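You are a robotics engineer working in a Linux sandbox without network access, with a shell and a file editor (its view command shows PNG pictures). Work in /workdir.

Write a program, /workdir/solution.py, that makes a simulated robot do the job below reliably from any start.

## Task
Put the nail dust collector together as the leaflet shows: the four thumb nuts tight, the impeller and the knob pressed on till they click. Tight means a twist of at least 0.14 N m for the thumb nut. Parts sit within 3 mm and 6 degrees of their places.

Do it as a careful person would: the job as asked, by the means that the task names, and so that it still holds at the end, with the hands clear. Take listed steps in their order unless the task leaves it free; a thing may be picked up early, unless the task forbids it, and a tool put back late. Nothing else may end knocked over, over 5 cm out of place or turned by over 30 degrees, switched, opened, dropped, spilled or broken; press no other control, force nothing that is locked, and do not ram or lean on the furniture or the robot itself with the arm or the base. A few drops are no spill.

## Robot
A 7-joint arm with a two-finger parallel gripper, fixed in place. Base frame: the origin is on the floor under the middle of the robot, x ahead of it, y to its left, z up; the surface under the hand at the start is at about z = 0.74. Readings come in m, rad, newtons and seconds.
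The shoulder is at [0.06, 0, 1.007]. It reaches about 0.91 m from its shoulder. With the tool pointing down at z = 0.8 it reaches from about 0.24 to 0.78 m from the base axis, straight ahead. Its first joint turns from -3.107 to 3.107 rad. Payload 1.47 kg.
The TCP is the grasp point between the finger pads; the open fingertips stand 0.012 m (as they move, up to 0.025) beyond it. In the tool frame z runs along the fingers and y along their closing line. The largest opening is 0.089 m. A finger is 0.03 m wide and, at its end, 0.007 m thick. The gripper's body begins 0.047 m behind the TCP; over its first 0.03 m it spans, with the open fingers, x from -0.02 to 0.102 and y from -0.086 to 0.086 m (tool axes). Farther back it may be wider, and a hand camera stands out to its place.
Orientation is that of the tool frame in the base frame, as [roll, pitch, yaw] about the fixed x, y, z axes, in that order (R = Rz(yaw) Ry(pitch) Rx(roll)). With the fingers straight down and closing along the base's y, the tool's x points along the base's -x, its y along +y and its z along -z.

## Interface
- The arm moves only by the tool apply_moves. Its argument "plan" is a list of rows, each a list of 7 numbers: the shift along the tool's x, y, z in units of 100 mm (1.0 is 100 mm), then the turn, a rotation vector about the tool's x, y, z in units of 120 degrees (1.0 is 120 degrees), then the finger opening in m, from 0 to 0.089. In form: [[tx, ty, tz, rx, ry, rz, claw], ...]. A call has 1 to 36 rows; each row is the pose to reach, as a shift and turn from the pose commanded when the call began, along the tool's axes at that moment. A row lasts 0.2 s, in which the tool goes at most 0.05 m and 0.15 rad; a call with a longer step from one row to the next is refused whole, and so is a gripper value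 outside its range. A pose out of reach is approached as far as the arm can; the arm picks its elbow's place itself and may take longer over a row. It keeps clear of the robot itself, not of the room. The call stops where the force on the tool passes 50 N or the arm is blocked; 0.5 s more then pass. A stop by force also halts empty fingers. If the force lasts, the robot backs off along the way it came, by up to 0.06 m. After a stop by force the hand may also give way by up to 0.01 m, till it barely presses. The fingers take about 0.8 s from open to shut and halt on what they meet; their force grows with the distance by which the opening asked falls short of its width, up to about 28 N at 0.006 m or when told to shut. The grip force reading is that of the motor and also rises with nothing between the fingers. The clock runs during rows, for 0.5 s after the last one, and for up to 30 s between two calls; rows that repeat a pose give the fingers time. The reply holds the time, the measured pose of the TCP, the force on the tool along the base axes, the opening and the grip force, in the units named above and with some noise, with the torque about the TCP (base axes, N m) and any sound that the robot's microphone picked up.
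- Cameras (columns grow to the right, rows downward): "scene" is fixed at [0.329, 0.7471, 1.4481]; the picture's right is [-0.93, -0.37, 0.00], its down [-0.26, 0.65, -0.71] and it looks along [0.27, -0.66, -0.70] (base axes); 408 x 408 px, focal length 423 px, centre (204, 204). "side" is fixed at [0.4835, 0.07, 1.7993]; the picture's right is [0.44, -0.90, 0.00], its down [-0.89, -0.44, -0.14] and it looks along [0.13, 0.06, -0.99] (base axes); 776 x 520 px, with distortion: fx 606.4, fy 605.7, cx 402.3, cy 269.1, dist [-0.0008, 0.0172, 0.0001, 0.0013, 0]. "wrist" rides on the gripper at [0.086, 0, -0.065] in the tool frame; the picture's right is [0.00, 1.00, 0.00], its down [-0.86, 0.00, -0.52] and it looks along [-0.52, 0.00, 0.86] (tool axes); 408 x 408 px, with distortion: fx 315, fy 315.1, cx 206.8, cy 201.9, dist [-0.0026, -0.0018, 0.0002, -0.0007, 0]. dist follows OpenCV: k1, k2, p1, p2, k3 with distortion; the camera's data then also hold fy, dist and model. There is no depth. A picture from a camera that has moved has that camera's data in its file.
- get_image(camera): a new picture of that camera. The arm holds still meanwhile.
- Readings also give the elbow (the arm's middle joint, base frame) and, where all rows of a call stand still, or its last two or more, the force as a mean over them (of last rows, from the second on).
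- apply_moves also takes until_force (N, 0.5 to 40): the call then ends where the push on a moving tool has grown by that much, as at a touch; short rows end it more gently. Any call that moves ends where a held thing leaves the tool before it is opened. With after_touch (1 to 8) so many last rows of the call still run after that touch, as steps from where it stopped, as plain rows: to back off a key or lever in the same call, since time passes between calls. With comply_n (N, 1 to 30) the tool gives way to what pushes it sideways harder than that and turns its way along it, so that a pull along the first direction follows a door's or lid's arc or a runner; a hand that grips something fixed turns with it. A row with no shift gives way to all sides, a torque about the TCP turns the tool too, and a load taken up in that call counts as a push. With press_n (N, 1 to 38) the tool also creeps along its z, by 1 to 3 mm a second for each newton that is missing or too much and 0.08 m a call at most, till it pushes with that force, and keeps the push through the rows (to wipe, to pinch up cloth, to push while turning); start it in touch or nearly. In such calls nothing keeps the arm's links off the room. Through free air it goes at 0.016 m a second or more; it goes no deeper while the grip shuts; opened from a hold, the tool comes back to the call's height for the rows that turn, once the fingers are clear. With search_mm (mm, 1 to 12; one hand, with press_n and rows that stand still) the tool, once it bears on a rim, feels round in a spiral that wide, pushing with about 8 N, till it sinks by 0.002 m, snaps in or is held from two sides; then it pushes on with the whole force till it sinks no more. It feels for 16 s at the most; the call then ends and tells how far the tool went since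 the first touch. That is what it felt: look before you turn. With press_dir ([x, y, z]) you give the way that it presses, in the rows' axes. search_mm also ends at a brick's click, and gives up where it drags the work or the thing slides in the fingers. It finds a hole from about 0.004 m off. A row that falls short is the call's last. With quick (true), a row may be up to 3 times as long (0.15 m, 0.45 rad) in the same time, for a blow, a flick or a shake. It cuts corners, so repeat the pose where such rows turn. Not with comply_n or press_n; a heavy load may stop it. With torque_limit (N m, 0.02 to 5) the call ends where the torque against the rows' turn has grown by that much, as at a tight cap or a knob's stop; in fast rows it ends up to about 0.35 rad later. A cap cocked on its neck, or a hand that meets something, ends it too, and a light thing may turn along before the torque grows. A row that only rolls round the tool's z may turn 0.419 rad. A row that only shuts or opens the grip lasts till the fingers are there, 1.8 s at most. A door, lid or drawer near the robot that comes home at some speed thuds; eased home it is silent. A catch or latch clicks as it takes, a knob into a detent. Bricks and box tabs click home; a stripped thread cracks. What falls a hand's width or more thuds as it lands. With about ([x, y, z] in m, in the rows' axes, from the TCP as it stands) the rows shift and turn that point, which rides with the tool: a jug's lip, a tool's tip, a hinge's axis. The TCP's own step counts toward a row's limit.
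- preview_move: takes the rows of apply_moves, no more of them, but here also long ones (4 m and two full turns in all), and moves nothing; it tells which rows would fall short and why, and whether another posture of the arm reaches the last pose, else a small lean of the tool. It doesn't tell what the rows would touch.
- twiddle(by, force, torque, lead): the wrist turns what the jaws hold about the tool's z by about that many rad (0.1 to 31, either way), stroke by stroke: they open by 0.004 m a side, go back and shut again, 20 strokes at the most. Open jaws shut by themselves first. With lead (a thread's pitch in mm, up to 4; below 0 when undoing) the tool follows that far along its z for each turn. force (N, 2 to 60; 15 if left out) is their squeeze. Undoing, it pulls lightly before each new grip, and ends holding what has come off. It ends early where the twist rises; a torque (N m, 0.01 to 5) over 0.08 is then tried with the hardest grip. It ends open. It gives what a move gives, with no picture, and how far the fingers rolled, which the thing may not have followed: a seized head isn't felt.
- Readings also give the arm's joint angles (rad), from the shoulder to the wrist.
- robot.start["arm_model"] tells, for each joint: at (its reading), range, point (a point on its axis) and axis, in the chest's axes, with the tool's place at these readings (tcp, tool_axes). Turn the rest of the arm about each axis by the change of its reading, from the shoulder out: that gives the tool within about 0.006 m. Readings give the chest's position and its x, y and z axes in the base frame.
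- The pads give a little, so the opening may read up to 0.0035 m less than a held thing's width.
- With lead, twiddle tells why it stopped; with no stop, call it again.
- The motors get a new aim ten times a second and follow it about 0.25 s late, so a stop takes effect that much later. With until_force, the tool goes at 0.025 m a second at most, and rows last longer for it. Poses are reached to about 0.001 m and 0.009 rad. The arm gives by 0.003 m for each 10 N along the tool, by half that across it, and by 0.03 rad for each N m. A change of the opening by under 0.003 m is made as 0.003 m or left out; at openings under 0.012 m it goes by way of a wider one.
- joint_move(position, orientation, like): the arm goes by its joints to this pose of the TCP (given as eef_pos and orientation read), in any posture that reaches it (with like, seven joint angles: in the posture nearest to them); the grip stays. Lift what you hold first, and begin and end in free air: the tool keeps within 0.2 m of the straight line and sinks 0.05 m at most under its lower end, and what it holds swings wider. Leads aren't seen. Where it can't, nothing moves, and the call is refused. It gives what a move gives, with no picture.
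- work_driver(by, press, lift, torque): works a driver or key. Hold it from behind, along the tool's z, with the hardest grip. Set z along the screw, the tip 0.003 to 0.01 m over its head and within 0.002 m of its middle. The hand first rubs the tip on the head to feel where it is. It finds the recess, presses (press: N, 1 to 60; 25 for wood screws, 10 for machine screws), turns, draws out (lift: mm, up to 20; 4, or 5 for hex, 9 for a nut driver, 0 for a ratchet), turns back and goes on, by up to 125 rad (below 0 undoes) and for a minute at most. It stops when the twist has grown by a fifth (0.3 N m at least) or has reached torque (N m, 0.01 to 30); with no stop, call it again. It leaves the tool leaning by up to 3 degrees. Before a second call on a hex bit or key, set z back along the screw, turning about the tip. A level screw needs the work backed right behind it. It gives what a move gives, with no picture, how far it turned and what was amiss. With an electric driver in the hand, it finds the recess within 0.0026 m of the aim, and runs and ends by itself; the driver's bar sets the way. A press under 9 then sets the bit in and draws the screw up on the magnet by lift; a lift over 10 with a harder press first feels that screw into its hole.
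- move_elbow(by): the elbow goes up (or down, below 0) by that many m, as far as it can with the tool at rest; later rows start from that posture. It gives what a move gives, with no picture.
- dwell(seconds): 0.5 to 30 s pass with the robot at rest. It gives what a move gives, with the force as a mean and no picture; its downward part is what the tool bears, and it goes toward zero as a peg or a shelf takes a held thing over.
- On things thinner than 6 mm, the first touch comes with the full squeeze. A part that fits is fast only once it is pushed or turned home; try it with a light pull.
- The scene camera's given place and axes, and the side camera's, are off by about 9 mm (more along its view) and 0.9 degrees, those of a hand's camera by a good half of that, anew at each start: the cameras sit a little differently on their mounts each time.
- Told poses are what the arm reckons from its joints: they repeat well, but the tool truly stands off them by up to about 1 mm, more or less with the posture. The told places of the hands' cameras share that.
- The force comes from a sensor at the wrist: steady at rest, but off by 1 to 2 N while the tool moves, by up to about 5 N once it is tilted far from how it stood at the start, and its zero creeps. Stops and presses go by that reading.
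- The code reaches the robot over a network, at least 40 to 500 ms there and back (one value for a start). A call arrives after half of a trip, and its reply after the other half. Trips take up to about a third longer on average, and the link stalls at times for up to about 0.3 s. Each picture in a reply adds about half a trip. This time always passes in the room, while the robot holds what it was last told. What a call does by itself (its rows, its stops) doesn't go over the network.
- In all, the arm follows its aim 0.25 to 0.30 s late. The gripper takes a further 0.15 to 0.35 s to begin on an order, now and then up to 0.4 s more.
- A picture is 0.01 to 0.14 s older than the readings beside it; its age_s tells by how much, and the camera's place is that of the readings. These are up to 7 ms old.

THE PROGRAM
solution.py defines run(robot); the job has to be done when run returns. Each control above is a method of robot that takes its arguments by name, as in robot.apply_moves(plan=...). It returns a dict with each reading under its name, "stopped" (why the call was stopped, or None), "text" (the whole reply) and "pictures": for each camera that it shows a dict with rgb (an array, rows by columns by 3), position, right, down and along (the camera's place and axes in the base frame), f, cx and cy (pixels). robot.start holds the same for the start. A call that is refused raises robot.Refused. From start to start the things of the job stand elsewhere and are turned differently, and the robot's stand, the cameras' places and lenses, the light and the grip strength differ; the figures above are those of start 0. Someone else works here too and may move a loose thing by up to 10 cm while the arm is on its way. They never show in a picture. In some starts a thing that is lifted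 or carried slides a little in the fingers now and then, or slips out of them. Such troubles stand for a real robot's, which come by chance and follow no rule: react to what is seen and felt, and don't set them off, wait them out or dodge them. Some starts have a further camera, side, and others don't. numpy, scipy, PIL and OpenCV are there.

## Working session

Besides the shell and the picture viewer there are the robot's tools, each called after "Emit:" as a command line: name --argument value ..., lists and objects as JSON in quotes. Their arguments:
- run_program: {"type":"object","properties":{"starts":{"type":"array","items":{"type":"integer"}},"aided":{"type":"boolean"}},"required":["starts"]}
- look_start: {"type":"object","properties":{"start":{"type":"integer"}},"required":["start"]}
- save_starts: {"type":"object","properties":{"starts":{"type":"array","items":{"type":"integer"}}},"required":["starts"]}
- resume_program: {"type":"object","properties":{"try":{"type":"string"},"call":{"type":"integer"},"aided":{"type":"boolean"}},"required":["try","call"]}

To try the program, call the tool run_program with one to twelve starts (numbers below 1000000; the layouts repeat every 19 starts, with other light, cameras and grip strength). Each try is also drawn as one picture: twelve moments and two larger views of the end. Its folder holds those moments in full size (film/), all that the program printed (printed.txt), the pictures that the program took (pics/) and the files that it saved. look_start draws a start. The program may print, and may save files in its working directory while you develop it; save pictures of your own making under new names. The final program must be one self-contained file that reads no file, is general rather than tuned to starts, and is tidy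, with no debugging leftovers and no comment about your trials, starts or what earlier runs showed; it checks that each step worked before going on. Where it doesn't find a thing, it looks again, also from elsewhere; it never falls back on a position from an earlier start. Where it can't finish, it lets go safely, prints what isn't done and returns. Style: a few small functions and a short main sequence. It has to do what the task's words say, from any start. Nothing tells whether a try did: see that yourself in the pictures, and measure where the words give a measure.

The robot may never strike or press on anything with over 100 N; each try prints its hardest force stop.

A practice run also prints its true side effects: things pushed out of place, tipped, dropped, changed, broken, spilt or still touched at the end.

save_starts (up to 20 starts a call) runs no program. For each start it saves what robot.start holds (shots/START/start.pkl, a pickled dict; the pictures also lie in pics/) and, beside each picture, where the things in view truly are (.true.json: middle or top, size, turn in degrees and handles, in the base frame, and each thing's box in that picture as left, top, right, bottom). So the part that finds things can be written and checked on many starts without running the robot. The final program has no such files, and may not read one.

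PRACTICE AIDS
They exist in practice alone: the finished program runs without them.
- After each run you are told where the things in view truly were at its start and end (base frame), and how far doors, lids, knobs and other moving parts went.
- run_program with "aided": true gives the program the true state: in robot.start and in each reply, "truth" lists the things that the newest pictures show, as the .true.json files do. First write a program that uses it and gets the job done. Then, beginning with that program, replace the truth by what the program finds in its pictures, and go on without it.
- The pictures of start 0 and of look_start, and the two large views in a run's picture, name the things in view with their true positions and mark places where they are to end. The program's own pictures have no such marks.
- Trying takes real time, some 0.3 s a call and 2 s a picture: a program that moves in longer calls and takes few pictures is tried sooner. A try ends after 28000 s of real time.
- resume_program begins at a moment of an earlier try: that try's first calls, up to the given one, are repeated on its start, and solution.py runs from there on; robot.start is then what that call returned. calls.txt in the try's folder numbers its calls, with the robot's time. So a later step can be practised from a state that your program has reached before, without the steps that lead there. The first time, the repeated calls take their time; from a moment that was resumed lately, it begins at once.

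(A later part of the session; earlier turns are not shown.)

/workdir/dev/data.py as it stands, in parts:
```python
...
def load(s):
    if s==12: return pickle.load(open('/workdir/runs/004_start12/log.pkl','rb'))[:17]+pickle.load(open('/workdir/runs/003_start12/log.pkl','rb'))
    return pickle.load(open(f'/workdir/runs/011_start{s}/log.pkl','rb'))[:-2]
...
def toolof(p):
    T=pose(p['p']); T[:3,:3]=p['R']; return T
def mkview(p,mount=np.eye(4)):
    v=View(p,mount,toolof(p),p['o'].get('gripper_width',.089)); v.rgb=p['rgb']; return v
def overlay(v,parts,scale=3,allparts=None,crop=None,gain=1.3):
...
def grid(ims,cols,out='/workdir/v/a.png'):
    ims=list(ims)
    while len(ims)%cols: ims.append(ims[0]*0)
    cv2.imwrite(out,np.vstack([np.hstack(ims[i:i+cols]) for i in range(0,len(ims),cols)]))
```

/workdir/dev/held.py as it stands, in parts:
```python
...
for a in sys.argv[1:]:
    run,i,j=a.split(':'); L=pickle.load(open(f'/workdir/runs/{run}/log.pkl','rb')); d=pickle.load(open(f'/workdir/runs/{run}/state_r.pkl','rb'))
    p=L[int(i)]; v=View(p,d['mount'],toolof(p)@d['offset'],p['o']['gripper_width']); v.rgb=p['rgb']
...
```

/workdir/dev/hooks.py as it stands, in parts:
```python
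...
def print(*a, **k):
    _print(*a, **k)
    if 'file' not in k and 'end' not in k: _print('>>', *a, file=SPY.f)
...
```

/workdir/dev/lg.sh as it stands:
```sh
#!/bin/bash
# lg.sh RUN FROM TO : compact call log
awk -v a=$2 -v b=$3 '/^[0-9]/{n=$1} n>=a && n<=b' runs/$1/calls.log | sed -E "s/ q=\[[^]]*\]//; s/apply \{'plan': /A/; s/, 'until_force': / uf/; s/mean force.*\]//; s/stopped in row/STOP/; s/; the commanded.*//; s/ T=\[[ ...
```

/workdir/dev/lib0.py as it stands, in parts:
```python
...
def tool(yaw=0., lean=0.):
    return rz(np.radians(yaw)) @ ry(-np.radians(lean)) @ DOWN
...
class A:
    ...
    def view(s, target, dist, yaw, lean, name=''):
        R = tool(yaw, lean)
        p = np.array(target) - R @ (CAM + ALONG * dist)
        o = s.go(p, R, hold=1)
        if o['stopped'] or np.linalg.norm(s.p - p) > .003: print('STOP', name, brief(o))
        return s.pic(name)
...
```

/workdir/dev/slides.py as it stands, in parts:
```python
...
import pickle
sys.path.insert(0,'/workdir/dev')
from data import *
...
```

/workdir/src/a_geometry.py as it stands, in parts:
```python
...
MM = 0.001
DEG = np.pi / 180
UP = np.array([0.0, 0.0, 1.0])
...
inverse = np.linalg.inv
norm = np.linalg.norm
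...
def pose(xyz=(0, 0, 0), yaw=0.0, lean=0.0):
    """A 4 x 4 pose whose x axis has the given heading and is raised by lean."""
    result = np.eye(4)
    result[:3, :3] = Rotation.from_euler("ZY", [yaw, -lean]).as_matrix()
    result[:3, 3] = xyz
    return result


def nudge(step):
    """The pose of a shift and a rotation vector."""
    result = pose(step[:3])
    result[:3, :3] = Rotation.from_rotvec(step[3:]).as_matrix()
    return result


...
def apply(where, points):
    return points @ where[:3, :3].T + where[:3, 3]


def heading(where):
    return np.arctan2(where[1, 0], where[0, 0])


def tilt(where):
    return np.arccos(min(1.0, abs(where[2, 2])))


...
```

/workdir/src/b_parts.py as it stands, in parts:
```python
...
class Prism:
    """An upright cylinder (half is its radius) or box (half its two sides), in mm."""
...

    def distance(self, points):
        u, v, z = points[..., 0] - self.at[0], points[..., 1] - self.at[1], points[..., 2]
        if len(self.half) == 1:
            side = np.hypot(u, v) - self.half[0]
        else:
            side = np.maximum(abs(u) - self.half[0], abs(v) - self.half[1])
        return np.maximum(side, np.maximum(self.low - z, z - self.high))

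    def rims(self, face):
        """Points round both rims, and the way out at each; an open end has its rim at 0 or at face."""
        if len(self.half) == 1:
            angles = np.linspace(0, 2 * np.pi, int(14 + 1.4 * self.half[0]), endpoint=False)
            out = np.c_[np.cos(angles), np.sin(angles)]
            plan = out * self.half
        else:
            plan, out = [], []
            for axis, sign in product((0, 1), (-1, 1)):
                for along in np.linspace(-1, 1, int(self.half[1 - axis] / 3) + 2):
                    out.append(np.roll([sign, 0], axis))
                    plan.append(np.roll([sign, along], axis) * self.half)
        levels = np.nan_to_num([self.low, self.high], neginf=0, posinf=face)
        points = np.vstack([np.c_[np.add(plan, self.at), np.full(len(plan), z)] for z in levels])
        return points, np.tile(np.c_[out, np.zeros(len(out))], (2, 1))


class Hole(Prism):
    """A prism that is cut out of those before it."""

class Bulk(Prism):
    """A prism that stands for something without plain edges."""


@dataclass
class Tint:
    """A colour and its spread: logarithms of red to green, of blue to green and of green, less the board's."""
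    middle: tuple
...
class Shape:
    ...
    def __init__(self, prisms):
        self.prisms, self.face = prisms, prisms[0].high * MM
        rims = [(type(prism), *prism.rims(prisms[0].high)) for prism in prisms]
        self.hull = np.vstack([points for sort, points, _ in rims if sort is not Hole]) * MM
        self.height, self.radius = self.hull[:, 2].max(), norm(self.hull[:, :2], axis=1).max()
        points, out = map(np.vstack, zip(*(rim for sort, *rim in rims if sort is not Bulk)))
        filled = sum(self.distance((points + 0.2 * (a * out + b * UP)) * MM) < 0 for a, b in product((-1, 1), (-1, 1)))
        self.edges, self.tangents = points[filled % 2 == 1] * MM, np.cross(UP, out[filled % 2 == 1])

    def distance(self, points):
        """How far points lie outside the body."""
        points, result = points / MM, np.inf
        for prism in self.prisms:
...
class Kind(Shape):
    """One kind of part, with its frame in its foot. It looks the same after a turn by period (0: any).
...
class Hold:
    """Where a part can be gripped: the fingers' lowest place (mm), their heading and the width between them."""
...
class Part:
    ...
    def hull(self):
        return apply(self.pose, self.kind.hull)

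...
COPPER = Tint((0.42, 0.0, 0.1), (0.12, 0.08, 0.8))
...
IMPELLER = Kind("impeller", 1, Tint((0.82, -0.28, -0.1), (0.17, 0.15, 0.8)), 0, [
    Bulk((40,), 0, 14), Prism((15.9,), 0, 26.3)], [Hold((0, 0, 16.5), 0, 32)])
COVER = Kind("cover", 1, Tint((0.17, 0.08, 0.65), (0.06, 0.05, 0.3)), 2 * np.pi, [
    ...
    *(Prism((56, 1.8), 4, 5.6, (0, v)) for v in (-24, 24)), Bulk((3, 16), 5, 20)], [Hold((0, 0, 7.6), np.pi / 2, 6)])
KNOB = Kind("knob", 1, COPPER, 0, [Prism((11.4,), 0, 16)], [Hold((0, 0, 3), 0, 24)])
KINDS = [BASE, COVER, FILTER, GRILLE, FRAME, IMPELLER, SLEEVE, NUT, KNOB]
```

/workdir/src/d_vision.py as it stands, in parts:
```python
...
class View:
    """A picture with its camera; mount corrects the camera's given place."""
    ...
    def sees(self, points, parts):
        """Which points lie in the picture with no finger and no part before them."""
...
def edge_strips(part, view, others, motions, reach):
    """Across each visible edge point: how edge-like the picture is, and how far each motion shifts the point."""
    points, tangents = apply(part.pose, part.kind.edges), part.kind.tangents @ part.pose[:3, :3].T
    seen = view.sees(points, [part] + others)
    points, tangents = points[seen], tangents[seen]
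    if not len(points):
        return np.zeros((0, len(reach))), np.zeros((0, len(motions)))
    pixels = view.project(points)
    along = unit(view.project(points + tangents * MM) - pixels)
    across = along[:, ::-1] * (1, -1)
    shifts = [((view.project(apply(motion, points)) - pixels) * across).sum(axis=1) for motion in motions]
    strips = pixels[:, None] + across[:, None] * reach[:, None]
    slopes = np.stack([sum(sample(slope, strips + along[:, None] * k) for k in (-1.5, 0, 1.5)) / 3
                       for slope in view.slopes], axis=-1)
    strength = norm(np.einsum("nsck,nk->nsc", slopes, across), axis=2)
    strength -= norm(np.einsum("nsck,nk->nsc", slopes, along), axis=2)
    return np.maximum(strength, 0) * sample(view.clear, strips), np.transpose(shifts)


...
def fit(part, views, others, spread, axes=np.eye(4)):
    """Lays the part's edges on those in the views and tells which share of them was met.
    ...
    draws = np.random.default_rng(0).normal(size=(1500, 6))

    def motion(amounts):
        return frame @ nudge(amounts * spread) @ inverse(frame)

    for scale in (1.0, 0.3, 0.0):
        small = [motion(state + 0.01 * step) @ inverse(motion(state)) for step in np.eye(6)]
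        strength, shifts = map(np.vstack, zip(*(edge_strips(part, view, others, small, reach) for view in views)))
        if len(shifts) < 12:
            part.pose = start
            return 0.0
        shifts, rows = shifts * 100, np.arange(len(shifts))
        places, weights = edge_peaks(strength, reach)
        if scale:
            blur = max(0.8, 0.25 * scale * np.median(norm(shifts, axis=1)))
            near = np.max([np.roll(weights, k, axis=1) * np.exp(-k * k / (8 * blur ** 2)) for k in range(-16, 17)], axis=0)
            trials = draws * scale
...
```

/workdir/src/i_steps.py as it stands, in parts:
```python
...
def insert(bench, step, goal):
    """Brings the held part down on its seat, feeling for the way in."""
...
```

```bash
cd /workdir && sed -i 's#s/; the commanded.\*//;#s/; the commanded.*//; s/stops so far[^/]*//; s/: the force on the tool changed.*//;#' dev/lg.sh && dev/lg.sh 018_start9 91 99 150; echo; dev/lg.sh 018_start9 250 273 150
```

```text
91 A1 t=213.2 p=[0.5625,0.5722,0.784] o=[3.135,-0.312,0.983] F=[-0.3,-0.2,0.2] w=0.0059 
92 A27 t=219.2 p=[0.7169,0.2713,0.8988] o=[3.138,-0.309,0.524] F=[0.1,0.0,-0.8] w=0.0059 
93 PIC 28
   fit#28 fan f 0.37 d=[1.0,-0.1,1.0] r=[0.3,-0.5,0.4] at=[0.7172,0.2699,0.8736] truth[0.717,0.271,0.869] y-180.0 t0
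   fit#28 fan f 0.89 d=[-0.6,-0.5,5.9] r=[0.1,-0.1,-0.2] at=[0.7169,0.2702,0.8685] truth[0.717,0.271,0.869] y-180.0 t0
   fit#28 fan f 0.90 d=[-0.6,-0.5,5.9] r=[0.0,-0.1,-0.2] at=[0.7169,0.2702,0.8686] truth[0.717,0.271,0.869] y-180.0 t0
   fit#28 base 0.82 d=[0.5,0.2,-0.2] r=[0.0,0.0,0.0] at=[0.7175,0.2513,0.7814] truth[0.718,0.252,0.782] y-90.0 t0
94 A5 t=221.2 p=[0.7177,0.2707,0.8675] o=[3.14,-0.318,0.525] F=[0.0,-0.1,-0.7] w=0.0059 
95 PIC 29
   fit#29 fan f 0.88 d=[-0.4,0.6,-0.5] r=[-0.1,-0.1,0.0] at=[0.7177,0.269,0.8376] truth[0.718,0.27,0.838] y-180.0 t0
   fit#29 fan f 0.88 d=[-0.4,0.6,-0.5] r=[-0.1,-0.1,0.0] at=[0.7177,0.269,0.8376] truth[0.718,0.27,0.838] y-180.0 t0
   fit#29 fan f 0.89 d=[-0.4,0.6,-0.5] r=[-0.1,-0.1,0.1] at=[0.7177,0.269,0.8376] truth[0.718,0.27,0.838] y-180.0 t0
   fit#29 base 0.87 d=[-0.2,-0.2,0.0] r=[0.0,0.0,0.0] at=[0.7173,0.2511,0.7814] truth[0.718,0.252,0.782] y-90.0 t0
96 A31 uf3 t=228.3 p=[0.7176,0.271,0.8218] o=[3.14,-0.316,0.525] F=[-0.6,0.4,1.7] w=0.0059 STOP 30
97 A1 t=229.3 p=[0.7186,0.2714,0.8234] o=[-3.14,-0.319,0.525] F=[-0.1,0.0,0.5] w=0.0059  / / STOP 1: the force on the tool passed its limit at 50 N (t
98 A6 t=231.1 p=[0.7177,0.2711,0.8572] o=[-3.14,-0.318,0.525] F=[0.0,-0.2,0.1] w=0.0148 
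99 PIC 30
   fit#30 base 0.93 d=[-0.5,0.6,0.0] r=[0.0,0.0,0.1] at=[0.7168,0.2517,0.7814] truth[0.717,0.252,0.782] y-90.0 t0
   fit#30 fan f 0.88 d=[-0.3,0.6,-0.2] r=[-0.0,0.2,0.2] at=[0.7173,0.2699,0.7917] truth[0.718,0.271,0.792] y-180.0 t0
== 4 call 99 t=231.1 real=533

250 A1 t=541.3 p=[0.5849,0.4081,0.8409] o=[3.138,0.003,0.002] F=[-1.1,-0.3,0.6] w=0.0179  / 
251 A26 t=547.1 p=[0.6477,0.2509,0.9201] o=[3.14,0.002,-1.576] F=[-0.5,-0.1,-2.9] w=0.0179 
252 PIC 45
   fit#45 cover 0.64 d=[0.1,0.1,0.1] r=[-0.3,1.0,-0.2] at=[0.7172,0.2509,0.8781] truth[0.719,0.251,0.874] y-90.0 t2
   fit#45 cover 0.80 d=[2.0,-0.4,4.3] r=[-0.7,-1.4,-0.7] at=[0.7177,0.2491,0.8739] truth[0.719,0.251,0.874] y-90.0 t2
   fit#45 cover 0.93 d=[1.3,-1.1,5.4] r=[-0.7,-1.7,0.1] at=[0.7183,0.2497,0.8728] truth[0.719,0.251,0.874] y-90.0 t2
   fit#45 base 0.35 d=[-0.6,0.3,-0.0] r=[-0.0,-0.0,0.0] at=[0.7167,0.2515,0.7814] truth[0.718,0.252,0.782] y-90.0 t0
253 A7 t=549.5 p=[0.646,0.2548,0.8738] o=[-3.13,-0.028,-1.59] F=[-0.4,0.0,-3.1] w=0.0179 
254 PIC 46
   fit#46 cover 0.79 d=[0.1,-0.2,0.3] r=[0.0,-0.2,0.5] at=[0.7167,0.2505,0.8283] truth[0.718,0.252,0.828] y-91.0 t0
   fit#46 cover 0.81 d=[-0.6,-0.4,1.4] r=[0.0,-0.4,0.8] at=[0.7169,0.2512,0.8272] truth[0.718,0.252,0.828] y-91.0 t0
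   fit#46 cover 0.83 d=[-0.7,-0.5,1.5] r=[0.2,-0.4,0.8] at=[0.717,0.2513,0.8271] truth[0.718,0.252,0.828] y-91.0 t0
   fit#46 base 0.68 d=[-0.6,0.2,-0.0] r=[-0.0,-0.0,0.2] at=[0.7167,0.2514,0.7814] truth[0.718,0.252,0.782] y-90.0 t0
255 A23 uf3 t=552.7 p=[0.6462,0.2547,0.8641] o=[-3.126,-0.026,-1.575] F=[-0.9,0.0,-0.8] w=0.0185 / STOP 12
256 A21 uf3 t=555.0 p=[0.6465,0.2548,0.8644] o=[-3.128,-0.03,-1.57] F=[-0.2,0.2,-1.8] w=0.0185 / STOP 9
257 A20 uf3 t=557.1 p=[0.6464,0.2551,0.8645] o=[-3.131,-0.028,-1.576] F=[-0.5,0.2,-1.9] w=0.0179 / STOP 7
258 A20 uf3 t=559.2 p=[0.6457,0.2556,0.8645] o=[-3.129,-0.031,-1.572] F=[-0.1,-0.2,-1.9] w=0.0179 / STOP 8
259 A20 uf3 t=561.1 p=[0.6456,0.2548,0.8644] o=[-3.129,-0.031,-1.571] F=[0.1,-0.1,-2.0] w=0.0179 / STOP 7
260 A21 uf3 t=562.3 p=[0.6455,0.2545,0.8646] o=[-3.13,-0.035,-1.569] F=[0.8,0.6,-2.8] w=0.0179 / STOP 3
261 A21 uf3 t=564.4 p=[0.6457,0.254,0.8643] o=[-3.131,-0.026,-1.574] F=[-0.5,1.4,-2.1] w=0.0185 / STOP 8
262 A3 t=565.7 p=[0.6459,0.2529,0.8738] o=[-3.134,-0.028,-1.588] F=[-0.5,-0.1,-3.0] w=0.0185 
263 A2 t=566.7 p=[0.6455,0.2543,0.8736] o=[-3.128,-0.03,-1.58] F=[-0.3,-0.1,-3.3] w=0.0185 
264 PIC 47
   fit#47 cover 0.54 d=[0.0,-0.9,0.2] r=[-0.5,0.3,-0.0] at=[0.7172,0.2506,0.828] truth[0.717,0.252,0.821] y-90.0 t0
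   fit#47 cover 0.58 d=[3.0,1.1,0.7] r=[-0.4,-0.9,-0.3] at=[0.7152,0.2477,0.8276] truth[0.717,0.252,0.821] y-90.0 t0
   fit#47 cover 0.80 d=[-1.6,-0.0,7.3] r=[-0.8,-2.1,0.2] at=[0.7165,0.252,0.8209] truth[0.717,0.252,0.821] y-90.0 t0
   fit#47 base 0.74 d=[-0.1,0.6,-0.0] r=[0.0,0.0,-0.2] at=[0.7167,0.252,0.7814] truth[0.718,0.252,0.782] y-90.0 t0
265 A21 uf3 t=569.6 p=[0.6448,0.2564,0.8684] o=[-3.112,-0.056,-1.571] F=[-0.1,1.8,-3.1] w=0.0185 / STOP 10
266 A22 uf3 t=571.0 p=[0.6444,0.2576,0.87] o=[-3.11,-0.064,-1.571] F=[-0.6,2.4,-3.4] w=0.0185 / STOP 4
267 A21 uf3 t=572.3 p=[0.6454,0.2574,0.8714] o=[-3.121,-0.063,-1.571] F=[-0.3,0.7,-2.9] w=0.0185 / STOP 4
268 A19 uf3 t=575.3 p=[0.6444,0.257,0.867] o=[-3.114,-0.059,-1.569] F=[-0.2,1.3,-2.3] w=0.0185 / STOP 12
269 A6 uf5 t=576.7 p=[0.6449,0.2565,0.8663] o=[-3.117,-0.063,-1.569] F=[-0.1,0.3,-2.1] w=0.0185 / STOP 4
270 A6 uf8 t=578.8 p=[0.6454,0.2555,0.8639] o=[-3.113,-0.064,-1.574] F=[0.4,-0.9,-1.5] w=0.0185 / STOP 6
271 A1 t=580.0 p=[0.6448,0.2568,0.8644] o=[-3.108,-0.073,-1.574] F=[-0.5,0.1,-0.3] w=0.028  / 
272 A6 t=581.8 p=[0.6451,0.257,0.899] o=[-3.112,-0.077,-1.583] F=[-0.5,0.0,-0.2] w=0.028 
273 PIC 48
   fit#48 base 0.79 d=[1.1,-0.2,-0.0] r=[-0.0,-0.0,0.2] at=[0.7178,0.2518,0.7814] truth[0.718,0.252,0.782] y-90.0 t0
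   fit#48 cover 0.93 d=[-0.2,0.2,-0.9] r=[-0.1,0.1,0.2] at=[0.7169,0.2521,0.8114] truth[0.717,0.253,0.811] y-90.0 t0
== 10 call 273 t=581.8 real=2205
```

```bash
cd /workdir && grep -E "^(97|233) " runs/018_start9/calls.log | sed -E 's/.*mean force/mean force/' | cut -c1-400; grep -n "^97\|^233" runs/018_start9/calls.txt | cut -c1-300
```

```text
mean force: [-2.08, -0.6, 4.42] / stops so far: 1, the hardest at 50 N / stopped in row 1: the force on the tool passed its limit at 50 N (the readings are from after the stop); the commanded pose is now the measured one
mean force: [-0.36, 0.13, 35.04] / heard: snap / stops so far: 2, the hardest at 50 N / stopped in row 10: the arm was blocked; the commanded pose is now the measured one
97:97 229.3 s apply_moves
233:233 498.4 s apply_moves
970:970 1869.2 s apply_moves
971:971 1870.4 s apply_moves
```

```bash
cd /workdir && for s in 10 5; do n=$(grep "left the tool" runs/018_start$s/calls.log | head -1 | cut -d' ' -f1); dev/lg.sh 018_start$s $((n-2)) $((n+2)) 170; grep -E "^$n |^$((n+1)) " runs/018_start$s/calls.log | grep -o "heard[^/]*"; done; grep -h -o "heard: [a-z, ]*" runs/01[78]*/calls.log | sort | uniq -c; python - <<'E'
import json
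d=json.load(open('/workdir/shots/12/pics/000_scene.true.json')) if __import__('os').path.exists('/workdir/shots/12/pics/000_scene.true.json') else None
import glob
f=sorted(glob.glob('/workdir/shots/12/**/*.true.json',recursive=True))[0]; d=json.load(open(f)); seen=set()
for t in (d if isinstance(d,list) else d.get('things',d)):
    if t['name'] not in seen: seen.add(t['name']); print({k:v for k,v in t.items() if k in('name','size','foot_top_z')})
E
```

```text
67 A6 uf5 t=168.7 p=[0.5255,0.05,0.7751] o=[-3.14,0.003,-0.002] F=[-0.2,-0.2,0.1] w=0.0244 
68 A1 t=169.9 p=[0.5261,0.0502,0.775] o=[3.14,0.0,-0.002] F=[0.0,-0.3,-0.1] w=0.0145 
69 A18 t=174.1 p=[0.6275,0.1615,0.8941] o=[-3.141,-0.002,0.266] F=[0.1,0.1,-0.3] w=0.0 heard: thud / STOP 18: the held thing left the tool
>> Trying again: the arm was stopped: STOP 18: the held thing left the tool
70 A3 t=175.3 p=[0.6274,0.1616,0.8939] o=[-3.141,-0.002,0.266] F=[0.2,-0.1,-0.3] w=0.0 
71 A1 t=176.1 p=[0.6274,0.1616,0.8939] o=[-3.141,-0.002,0.266] F=[0.1,0.0,-0.3] w=0.0 
heard: thud 
189 A7 uf5 t=504.2 p=[0.5464,0.4176,0.7883] o=[3.14,0.0,0.789] F=[0.4,0.3,0.3] w=0.0409 
190 A1 t=505.6 p=[0.5465,0.4177,0.7887] o=[3.14,0.0,0.789] F=[0.5,0.3,0.5] w=0.0325 
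191 A24 t=507.3 p=[0.547,0.4176,0.8543] o=[3.14,0.0,0.789] F=[0.5,0.1,0.0] w=0.0 STOP 5: the held thing left the tool
>> Trying again: the arm was stopped: STOP 5: the held thing left the tool
192 A3 t=508.7 p=[0.5472,0.4177,0.8546] o=[3.14,0.0,0.789] F=[0.4,0.0,0.0] w=0.0 
193 A7 t=510.9 p=[0.547,0.4171,0.8923] o=[3.14,-0.002,0.789] F=[0.5,0.1,0.2] w=0.0 
      2 heard: snap
      1 heard: snap 
      2 heard: thud 
{'name': 'damper sleeve', 'size': [0.016, 0.016, 0.012], 'foot_top_z': [0.748, 0.76]}
{'name': 'fan frame', 'size': [0.097, 0.097, 0.025], 'foot_top_z': [0.748, 0.773]}
{'name': 'collector cover', 'size': [0.19, 0.16, 0.103], 'foot_top_z': [0.748, 0.851]}
{'name': 'pleated filter', 'size': [0.122, 0.122, 0.02], 'foot_top_z': [0.748, 0.768]}
{'name': 'intake grille', 'size': [0.122, 0.122, 0.02], 'foot_top_z': [0.748, 0.768]}
{'name': 'thumb nut', 'size': [0.022, 0.022, 0.012], 'foot_top_z': [0.748, 0.76]}
{'name': 'impeller', 'size': [0.079, 0.081, 0.027], 'foot_top_z': [0.748, 0.775]}
{'name': 'speed knob', 'size': [0.024, 0.024, 0.017], 'foot_top_z': [0.748, 0.765]}
{'name': 'collector work board', 'size': [0.7, 0.335, 0.008], 'foot_top_z': [0.74, 0.748]}
{'name': 'collector base', 'size': [0.19, 0.16, 0.068], 'foot_top_z': [0.748, 0.816]}
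```

```bash
cd /workdir
python - <<'E'
import re
p='/workdir/src/b_parts.py'; s=open(p).read()
s=s.replace("int(14 + 1.4 * self.half[0])","int(12 + 2.4 * self.half[0])")
s=s.replace('''class Bulk(Prism):
    """A prism that stands for something without plain edges."""
''','''class Bulk(Prism):
    """A prism that stands for something without plain edges."""


class Rounded(Prism):
    """A prism whose upper rim is plain only where it faces away from the camera."""
''')
old=s[s.index("        rims = [(type(prism)"):s.index("    def distance(self, points):\n        \"\"\"How far")]
new='''        rims = [(type(prism), *prism.rims(prisms[0].high)) for prism in prisms]
        self.hull = np.vstack([points for sort, points, _ in rims if sort is not Hole]) * MM
        self.height, self.radius = self.hull[:, 2].max(), norm(self.hull[:, :2], axis=1).max()
        points, out, facing = map(np.vstack, zip(*((points, out, out * (sort is Rounded) * (points[:, 2:] > 0))
                                                   for sort, points, out in rims if sort is not Bulk)))
        filled = sum(self.distance((points + 0.2 * (a * out + b * UP)) * MM) < 0 for a, b in product((-1, 1), (-1, 1)))
        sharp = filled % 2 == 1
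        self.edges, self.tangents, self.facing = points[sharp] * MM, np.cross(UP, out[sharp]), facing[sharp]

'''
s=s.replace(old,new)
s=s.replace("Prism((15.9,), 0, 26.3)]","Rounded((16,), 0, 26)]").replace("[Prism((11.4,), 0, 16)]","[Rounded((12,), 0, 16), Hole((3,), high=9)]")
open(p,'w').write(s)
p='/workdir/src/d_vision.py'; s=open(p).read()
s=s.replace('''    seen = view.sees(points, [part] + others)
''','''    plain = ((points - view.camera[:3, 3]) @ part.pose[:3, :3] * part.kind.facing).sum(axis=1) >= 0
    seen = plain & view.sees(points, [part] + others)
''').replace("if len(shifts) < 12:","if len(shifts) < 10:")
open(p,'w').write(s)
E
cat > dev/t_held.py <<'E'
import sys,re; sys.path.insert(0,'/workdir/dev')
from data import *
N={k.name:k for k in KINDS}
def calls(run):
    C={}
    for l in open(run+'/calls.log'):
        m=re.match(r"(\d+) apply.* p=(\[.*?\]) o=(\[.*?\]).* w=([\d.]+)",l)
        if m: C[int(m[1])]=(nudge(np.r_[eval(m[2]),Rotation.from_euler('xyz',eval(m[3])).as_rotvec()]),float(m[4]))
    return C
want=sys.argv[1].split(','); ims=[]
for run in sys.argv[2:]:
    L=pickle.load(open(run+'/log.pkl','rb')); d=pickle.load(open(run+'/state_r.pkl','rb')); C=calls(run); done=0
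    V=lambda p: View(p,d['mount'],toolof(p)@d['offset'],p['o']['gripper_width'])
    for i,(p,q) in enumerate(zip(L,L[1:])):
        if p['o']['gripper_width']>.085 and q['o']['gripper_width']<.06 and len(p.get('fits',[]))==1 and q.get('fits'):
            n,T=p['fits'][0]
            if n[:3] not in want or done>=3: continue
            done+=1; k=N[n]; t=1 if k.period else 0
            part=Part(k,T); s0=fit(part,[V(p)],[],(2,2,.3,.5*t,.5*t,t)); dh=(part.middle-Part(k,T).middle)*1e3
            g=inverse(part.pose)@C[int(q['name'][1:])-2][0]@d['offset']; v=V(q); P=v.tool@inverse(g)
            if not t: P=v.tool@pose((0,-(inverse(v.tool)@P)[1,3],0))@inverse(v.tool)@P
            ax=pose(yaw=heading(v.tool)); o=f"{run[-7:]} {i} {n[:3]} L{tilt(v.tool)/DEG:.0f} hover {s0:.2f} {np.round(dh,1)}"
            for sp in ((.4,.3,.4),(.4,.3,5),(4,.3,4)):
                a=Part(k,P); s=fit(a,[v],[],(*sp,t*.4,t*.7,t*.7),ax); o+=f" | {s:.2f} {np.round((a.middle-Part(k,P).middle)@ax[:3,:3]*1e3,1)}"
            print(re.sub(' +',' ',o)); v.rgb=q['rgb']; ims.append(overlay(v,[Part(k,P)],3,crop=400))
grid(ims[:12],4)
E
rm -f v/a.png; python dev/t_held.py imp,kno runs/018_start{2,12,3,5,10} | head -30;  python dev/t_held.py kno runs/018_start{2,9} | head
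```

```text
_start2 27 imp L25 hover 1.00 [ 0. 0. -0.] | 0.94 [ 0.2 -0.3 -0.1] | 0.94 [ 0. -0.2 -0.4] | 0.94 [ 0.9 -0.2 1.1]
_start2 44 kno L11 hover 0.95 [-0.6 -1.1 -0. ] | 1.00 [-0. -0.1 0.1] | 1.00 [ 0. -0.1 0.1] | 1.00 [ 0. -0.1 0.1]
_start2 52 kno L11 hover 0.83 [-0.1 0.3 -0.1] | 0.93 [ 0.3 -0.1 -0.6] | 1.00 [-0.5 -0.2 -2.2] | 1.00 [-1.1 -0.3 -3.1]
start12 27 imp L0 hover 1.00 [-0. 0.1 0. ] | 0.94 [-0.1 -0. 0.1] | 1.00 [-0. -0. 0.1] | 1.00 [-0.5 -0. -0.2]
start12 35 imp L0 hover 0.93 [-0.3 0. 0.1] | 0.88 [-0.2 -0.2 0.3] | 0.94 [-0. -0.2 0.5] | 0.94 [-1. -0.2 -0.2]
start12 43 imp L0 hover 0.93 [-0.4 -0.5 0. ] | 0.25 [-0.2 -0. 0.3] | 0.94 [-0. 0. 3.1] | 0.94 [-0.7 0. 2.7]
_start3 30 imp L10 hover 1.00 [-0. 0. 0.] | 1.00 [-0.2 -0.2 0.2] | 1.00 [ 0. -0.2 0.5] | 1.00 [ 0.1 -0.2 0.6]
_start3 38 imp L0 hover 1.00 [-0.5 -0.2 0. ] | 1.00 [-0.6 -0.2 0.8] | 1.00 [ 0. -0.3 1.5] | 1.00 [ 0.2 -0.2 1.6]
_start3 47 imp L0 hover 0.96 [-0.5 -0.4 0. ] | 1.00 [-0.6 -0.1 0.8] | 1.00 [ 0. -0.2 1.4] | 1.00 [ 0.1 -0.2 1.5]
_start5 27 imp L0 hover 1.00 [-0. -0.1 0. ] | 0.88 [-0.4 -0.4 0.5] | 1.00 [-0. -0.3 1.1] | 1.00 [-2.2 -0.3 -0.5]
_start5 39 imp L0 hover 1.00 [-0.1 -0.1 0. ] | 0.94 [-0.1 -0.1 0.1] | 0.94 [-0. -0.1 0.2] | 0.94 [-1.2 -0.1 -0.7]
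_start5 47 imp L0 hover 1.00 [-0.4 -0.4 0. ] | 0.38 [-0.1 0. 0.1] | 0.94 [-0. -0.1 2.7] | 0.94 [-1.5 -0.1 1.7]
start10 31 imp L0 hover 1.00 [-0.1 -0. 0. ] | 1.00 [-0.4 -0.1 0.5] | 1.00 [-0. -0.1 0.8] | 1.00 [-1.5 -0.1 -0.2]
start10 39 imp L0 hover 1.00 [-0.1 0.1 -0. ] | 0.94 [-0.1 -0.1 0.2] | 0.94 [-0. -0.1 0.3] | 0.94 [-0.1 -0.1 0.3]
start10 47 imp L0 hover 1.00 [-0. -0.1 0. ] | 0.94 [-0.1 -0.1 0.1] | 0.94 [-0. -0.1 0.1] | 0.94 [-0.7 -0.1 -0.4]
_start2 44 kno L11 hover 0.95 [-0.6 -1.1 -0. ] | 1.00 [-0. -0.1 0.1] | 1.00 [ 0. -0.1 0.1] | 1.00 [ 0. -0.1 0.1]
_start2 52 kno L11 hover 0.83 [-0.1 0.3 -0.1] | 0.93 [ 0.3 -0.1 -0.6] | 1.00 [-0.5 -0.2 -2.2] | 1.00 [-1.1 -0.3 -3.1]
_start2 60 kno L11 hover 0.88 [-0.3 0.1 -0.1] | 0.93 [ 0.4 -0.2 -0.7] | 1.00 [-0.4 -0.2 -2.3] | 1.00 [-0.8 -0.2 -2.9]
_start9 57 kno L0 hover 0.85 [-0. -0.7 -0.1] | 1.00 [-1.4 0.1 1. ] | 1.00 [-0.7 0.1 1.6] | 1.00 [-2. 0.1 0.5]
_start9 65 kno L0 hover 0.68 [-0.3 -0.3 -0.1] | 0.58 [ 0.8 0.1 -0.5] | 0.92 [-0.4 0. -3. ] | 1.00 [-2. 0.2 -4.3]
_start9 73 kno L0 hover 0.71 [-0.3 -0.4 -0. ] | 0.58 [ 0.4 -0.2 -0.4] | 0.96 [-0.5 -0.1 -2. ] | 1.00 [-1.6 -0.2 -2.9]
```

```bash
cd /workdir && cat > /tmp/k1.py <<'E'
import sys; sys.path.insert(0,'/workdir/dev')
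from data import *
N={k.name:k for k in KINDS}; ims=[]
for run,i in (('018_start9',57),('018_start9',58),('018_start9',65),('018_start2',44),('018_start2',45),('018_start2',52)):
    L=pickle.load(open(f'/workdir/runs/{run}/log.pkl','rb')); d=pickle.load(open(f'/workdir/runs/{run}/state_r.pkl','rb'))
    p=L[i]; v=View(p,d['mount'],toolof(p)@d['offset'],p['o']['gripper_width']); v.rgb=p['rgb']
    part=Part(KNOB,p['fits'][0][1]); hov=p['o']['gripper_width']>.08
    if hov: part.pose[2,3]=d['board'][0,2]
    s=fit(part,[v],[],(2,2,.3,0,0,0)); t=[t for t in p['truth'] if 'knob' in t['name']][0]
    print(i,round(s,2),np.round(part.middle,4),t['centre'],t['tilt'],d['board'][0,2])
    ims.append(overlay(v,[part],7 if hov else 4,crop=400))
grid(ims,3)
E
rm -f v/a.png; python /tmp/k1.py
```

```text
57 0.88 [0.7475 0.1202 0.7557] [0.748, 0.121, 0.756] 0 0.7478103133288645
58 1.0 [0.6861 0.1815 0.8886] [0.686, 0.182, 0.889] 0 0.7478103133288645
65 1.0 [ 0.603  -0.023   0.7557] [0.603, -0.022, 0.756] 0 0.7478103133288645
44 0.88 [0.6329 0.1621 0.7562] [0.632, 0.162, 0.756] 0 0.7482668434655833
45 1.0 [0.7392 0.2346 0.8837] [0.739, 0.234, 0.884] 1 0.7482668434655833
52 0.88 [0.5711 0.2201 0.7562] [0.571, 0.22, 0.756] 0 0.7482668434655833
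```

View /workdir/v/a.png

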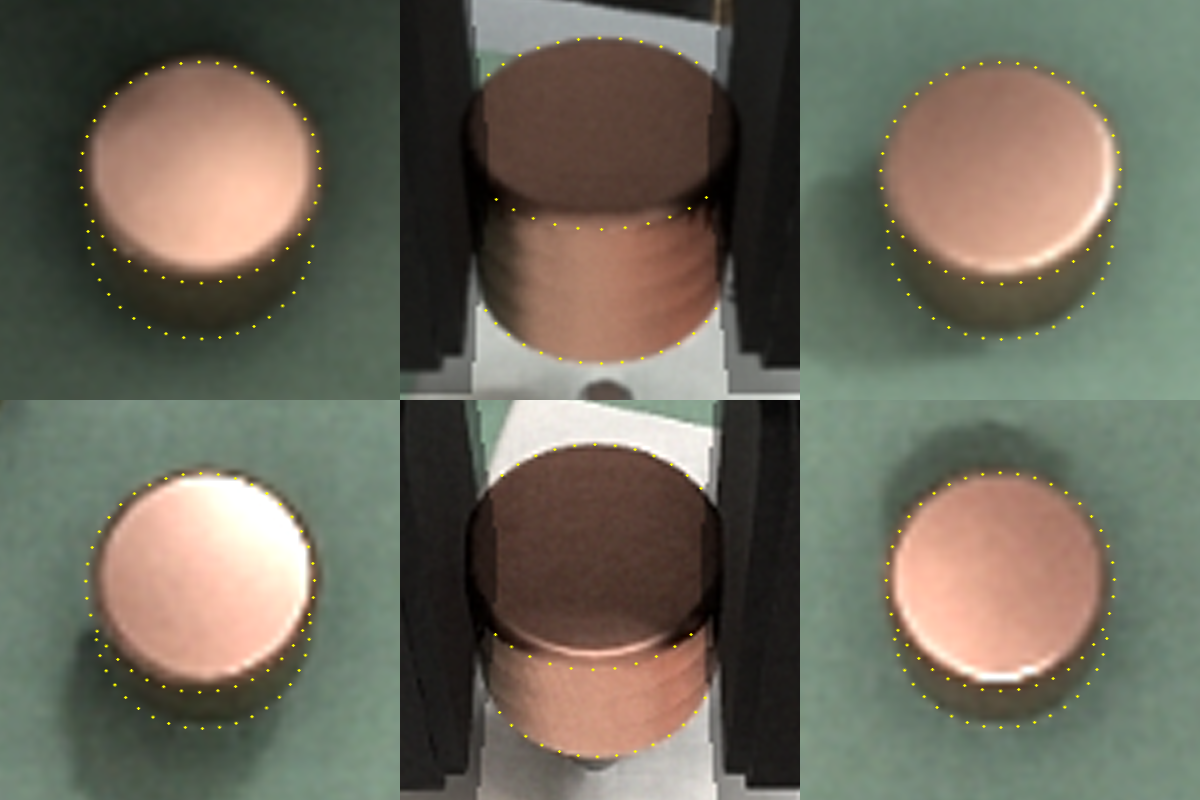

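```bash
cd /workdir && python - <<'E'
p='/workdir/src/b_parts.py'; s=open(p).read()
s=s.replace('''KNOB = Kind("knob", 1, COPPER, 0, [Rounded((12,), 0, 16), Hole((3,), high=9)], [Hold((0, 0, 3), 0, 24)])''',
'''KNOB = Kind("knob", 1, COPPER, 0, [
    Prism((11.1,), 10, 16.8), Bulk((12,), 0, 15.5), Prism((12,), 0, 1), Hole((3,), high=9)], [Hold((0, 0, 3), 0, 24)])''')
open(p,'w').write(s)
E
sed -i "s/part=Part(k,T); s0/T=T.copy(); T[2,3]=d['board'][0,2] if not t else T[2,3]; part=Part(k,T); s0/" dev/t_held.py
python dev/t_held.py kno runs/018_start{2,9} | head; python dev/t_held.py imp runs/018_start{12,5} | head;  python dev/t_held.py sle runs/018_start{2,3,10} | head; python dev/t_held.py fan,cov,fil,gri runs/018_start{2,9,12} | head -12; for k in sleev "fan f" impel cover filte grill; do echo -n "$k hover: "; for r in runs/018_*; do grep -A1 PIC $r/calls.log | grep -B0 "fit#[0-9]* $k" | awk '{print ($2=="fan")?$4:$3}'; done | sort -n | head -12 | tr '\n' ' '; echo; done
```

```text
_start2 44 kno L11 hover 0.95 [-0.4 -0.6 -0. ] | 1.00 [ 0.3 -0.2 0.1] | 1.00 [ 0.4 -0.2 0.3] | 1.00 [ 0.9 -0.1 0.9]
_start2 52 kno L11 hover 1.00 [ 0.7 -0.8 -0. ] | 0.95 [ 0.2 -0.2 0.2] | 0.95 [ 0.3 -0.2 0.3] | 0.95 [ 0.6 -0.2 0.7]
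_start2 60 kno L11 hover 1.00 [-0.2 -0.9 0. ] | 0.95 [ 0.1 -0.2 0.1] | 0.95 [ 0.3 -0.2 0.4] | 0.95 [ 0.5 -0.1 0.7]
_start9 57 kno L0 hover 0.93 [ 0. -0.6 -0. ] | 0.95 [-1. 0.1 0.5] | 0.95 [-0.7 0.1 0.7] | 0.92 [-2. 0.1 -0.3]
_start9 65 kno L0 hover 1.00 [-1.5 -0. 0. ] | 0.89 [-0.3 0.2 -0. ] | 0.89 [-0.3 0.2 -0.1] | 0.89 [-0.8 0.2 -0.5]
_start9 73 kno L0 hover 1.00 [-1. 0. -0.] | 0.92 [-0.4 -0.2 0.1] | 0.92 [-0.4 -0.2 0.1] | 0.92 [-1. -0.2 -0.4]
start12 27 imp L0 hover 1.00 [0. 0.1 0. ] | 0.94 [-0. -0.1 0.1] | 1.00 [-0. -0. 0.1] | 1.00 [-0.6 -0. -0.3]
start12 35 imp L0 hover 0.39 [-2.6 -2.9 0.1] | 0.14 [-0. 0. 0.] | 0.29 [-0. -0. 5.4] | 0.36 [-2.9 -0. 2.4]
start12 43 imp L0 hover 0.93 [ 1.7 1.3 -0. ] | 1.00 [-0.1 -0. 0.2] | 1.00 [-0. -0. 0.3] | 0.94 [-0.4 -0. -0. ]
_start5 27 imp L0 hover 1.00 [-0.1 -0.2 0. ] | 0.94 [-0.5 -0.4 0.6] | 1.00 [-0. -0.3 1.2] | 1.00 [-2.2 -0.3 -0.5]
_start5 39 imp L0 hover 1.00 [ 0. -0. 0.] | 0.94 [-0.1 -0.1 0. ] | 0.94 [-0. -0.1 0.1] | 0.94 [-1.1 -0.1 -0.7]
_start5 47 imp L0 hover 1.00 [1.1 0.9 0. ] | 0.94 [-0.3 -0.1 0.4] | 0.94 [-0. -0.1 0.7] | 0.94 [-1.5 -0.1 -0.3]
_start2 7 sle L32 hover 0.92 [0. 0.1 0. ] | 0.96 [ 0.3 -0.3 0.1] | 0.96 [ 0.4 -0.2 0.7] | 0.96 [ 0.7 -0.2 1.8]
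_start2 11 sle L10 hover 0.93 [0. 0. 0.] | 0.89 [-0.1 -0.1 0.2] | 0.88 [ 0.1 -0.1 0.5] | 0.86 [ 0.4 -0.1 1. ]
_start2 15 sle L25 hover 0.94 [0. 0. 0.] | 0.98 [ 0.5 -0.2 -0.1] | 0.96 [ 0.4 -0.2 -0.5] | 0.96 [ 0.9 -0.2 0.9]
_start3 10 sle L10 hover 0.89 [ 0. -0. 0.] | 1.00 [ 0.8 -0.1 -0.6] | 1.00 [ 0.2 -0.2 -1.6] | 1.00 [ 1.1 -0.1 -0.3]
_start3 14 sle L0 hover 0.92 [0. 0.1 0. ] | 0.88 [ 0.2 -0.4 -0.2] | 0.89 [ 0. -0.4 -0.4] | 0.88 [ 0.1 -0.4 -0.3]
_start3 18 sle L10 hover 0.91 [-0. 0.1 0. ] | 0.98 [-0.9 0. 0.6] | 0.98 [-0.2 0.1 1.5] | 0.98 [-1.3 -0. 0.2]
start10 7 sle L0 hover 0.91 [-0. -0. 0.] | 0.88 [-0.2 -0. 0.2] | 0.88 [-0.1 -0. 0.3] | 0.88 [-0.5 -0. -0.1]
start10 11 sle L0 hover 0.91 [0. 0. 0.] | 0.86 [-0.1 0.3 0. ] | 0.88 [-0.1 0.3 0.1] | 0.88 [-0.4 0.3 -0.2]
start10 15 sle L0 hover 0.90 [-0.1 -0. 0. ] | 0.77 [ 0.1 0.2 -0.1] | 0.75 [ 0. 0.2 -0.2] | 0.71 [-0.1 0.1 -0.3]
_start2 23 fan L32 hover 0.96 [-0. -0. -0.1] | 0.90 [-0.6 -0.2 0.5] | 0.90 [-0.6 -0.2 0.5] | 0.90 [-0.6 -0.2 0.6]
_start2 32 cov L25 hover 0.86 [-0. 0. -0.] | 1.00 [ 0.6 -0.3 0. ] | 1.00 [ 0.6 -0.3 -0. ] | 1.00 [ 0.7 -0.3 -0.2]
_start2 36 fil L25 hover 0.98 [ 0. 0. -0.1] | 0.97 [-0.4 0.1 0.2] | 0.97 [-0.4 0.1 0.3] | 0.97 [-0.4 0.2 0.3]
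_start9 27 fan L18 hover 0.94 [-0. -0.1 -0.2] | 0.40 [ 1.3 -0.1 -0.8] | 0.90 [ 1.2 0.3 -5.6] | 0.89 [ 1.2 0.3 -5.6]
_start9 44 cov L0 hover 0.81 [-0.1 0. -0.1] | 0.70 [ 0.4 0. -0.5] | 0.76 [ 0.1 0.1 -1.2] | 0.78 [5.7 0.1 0. ]
_start9 49 fil L10 hover 0.95 [-0.1 -0. -0.3] | 0.94 [ 0.4 -0.3 0.7] | 0.95 [ 0.4 -0.3 0.7] | 0.97 [-0. -0.4 0.5]
start12 23 fan L0 hover 0.95 [-0.1 -0.1 -0.3] | 0.88 [ 0.7 -1.2 0.6] | 0.87 [ 0.7 -1.2 0.6] | 0.87 [ 0.7 -1.2 0.6]
sleev hover:             
fan f hover:             
impel hover:             
cover hover:            0.54 
filte hover:     0.91 0.94 0.94 0.96 0.98 1.00 
grill hover:     0.79 0.81 0.96 0.96 0.96 0.98 
```

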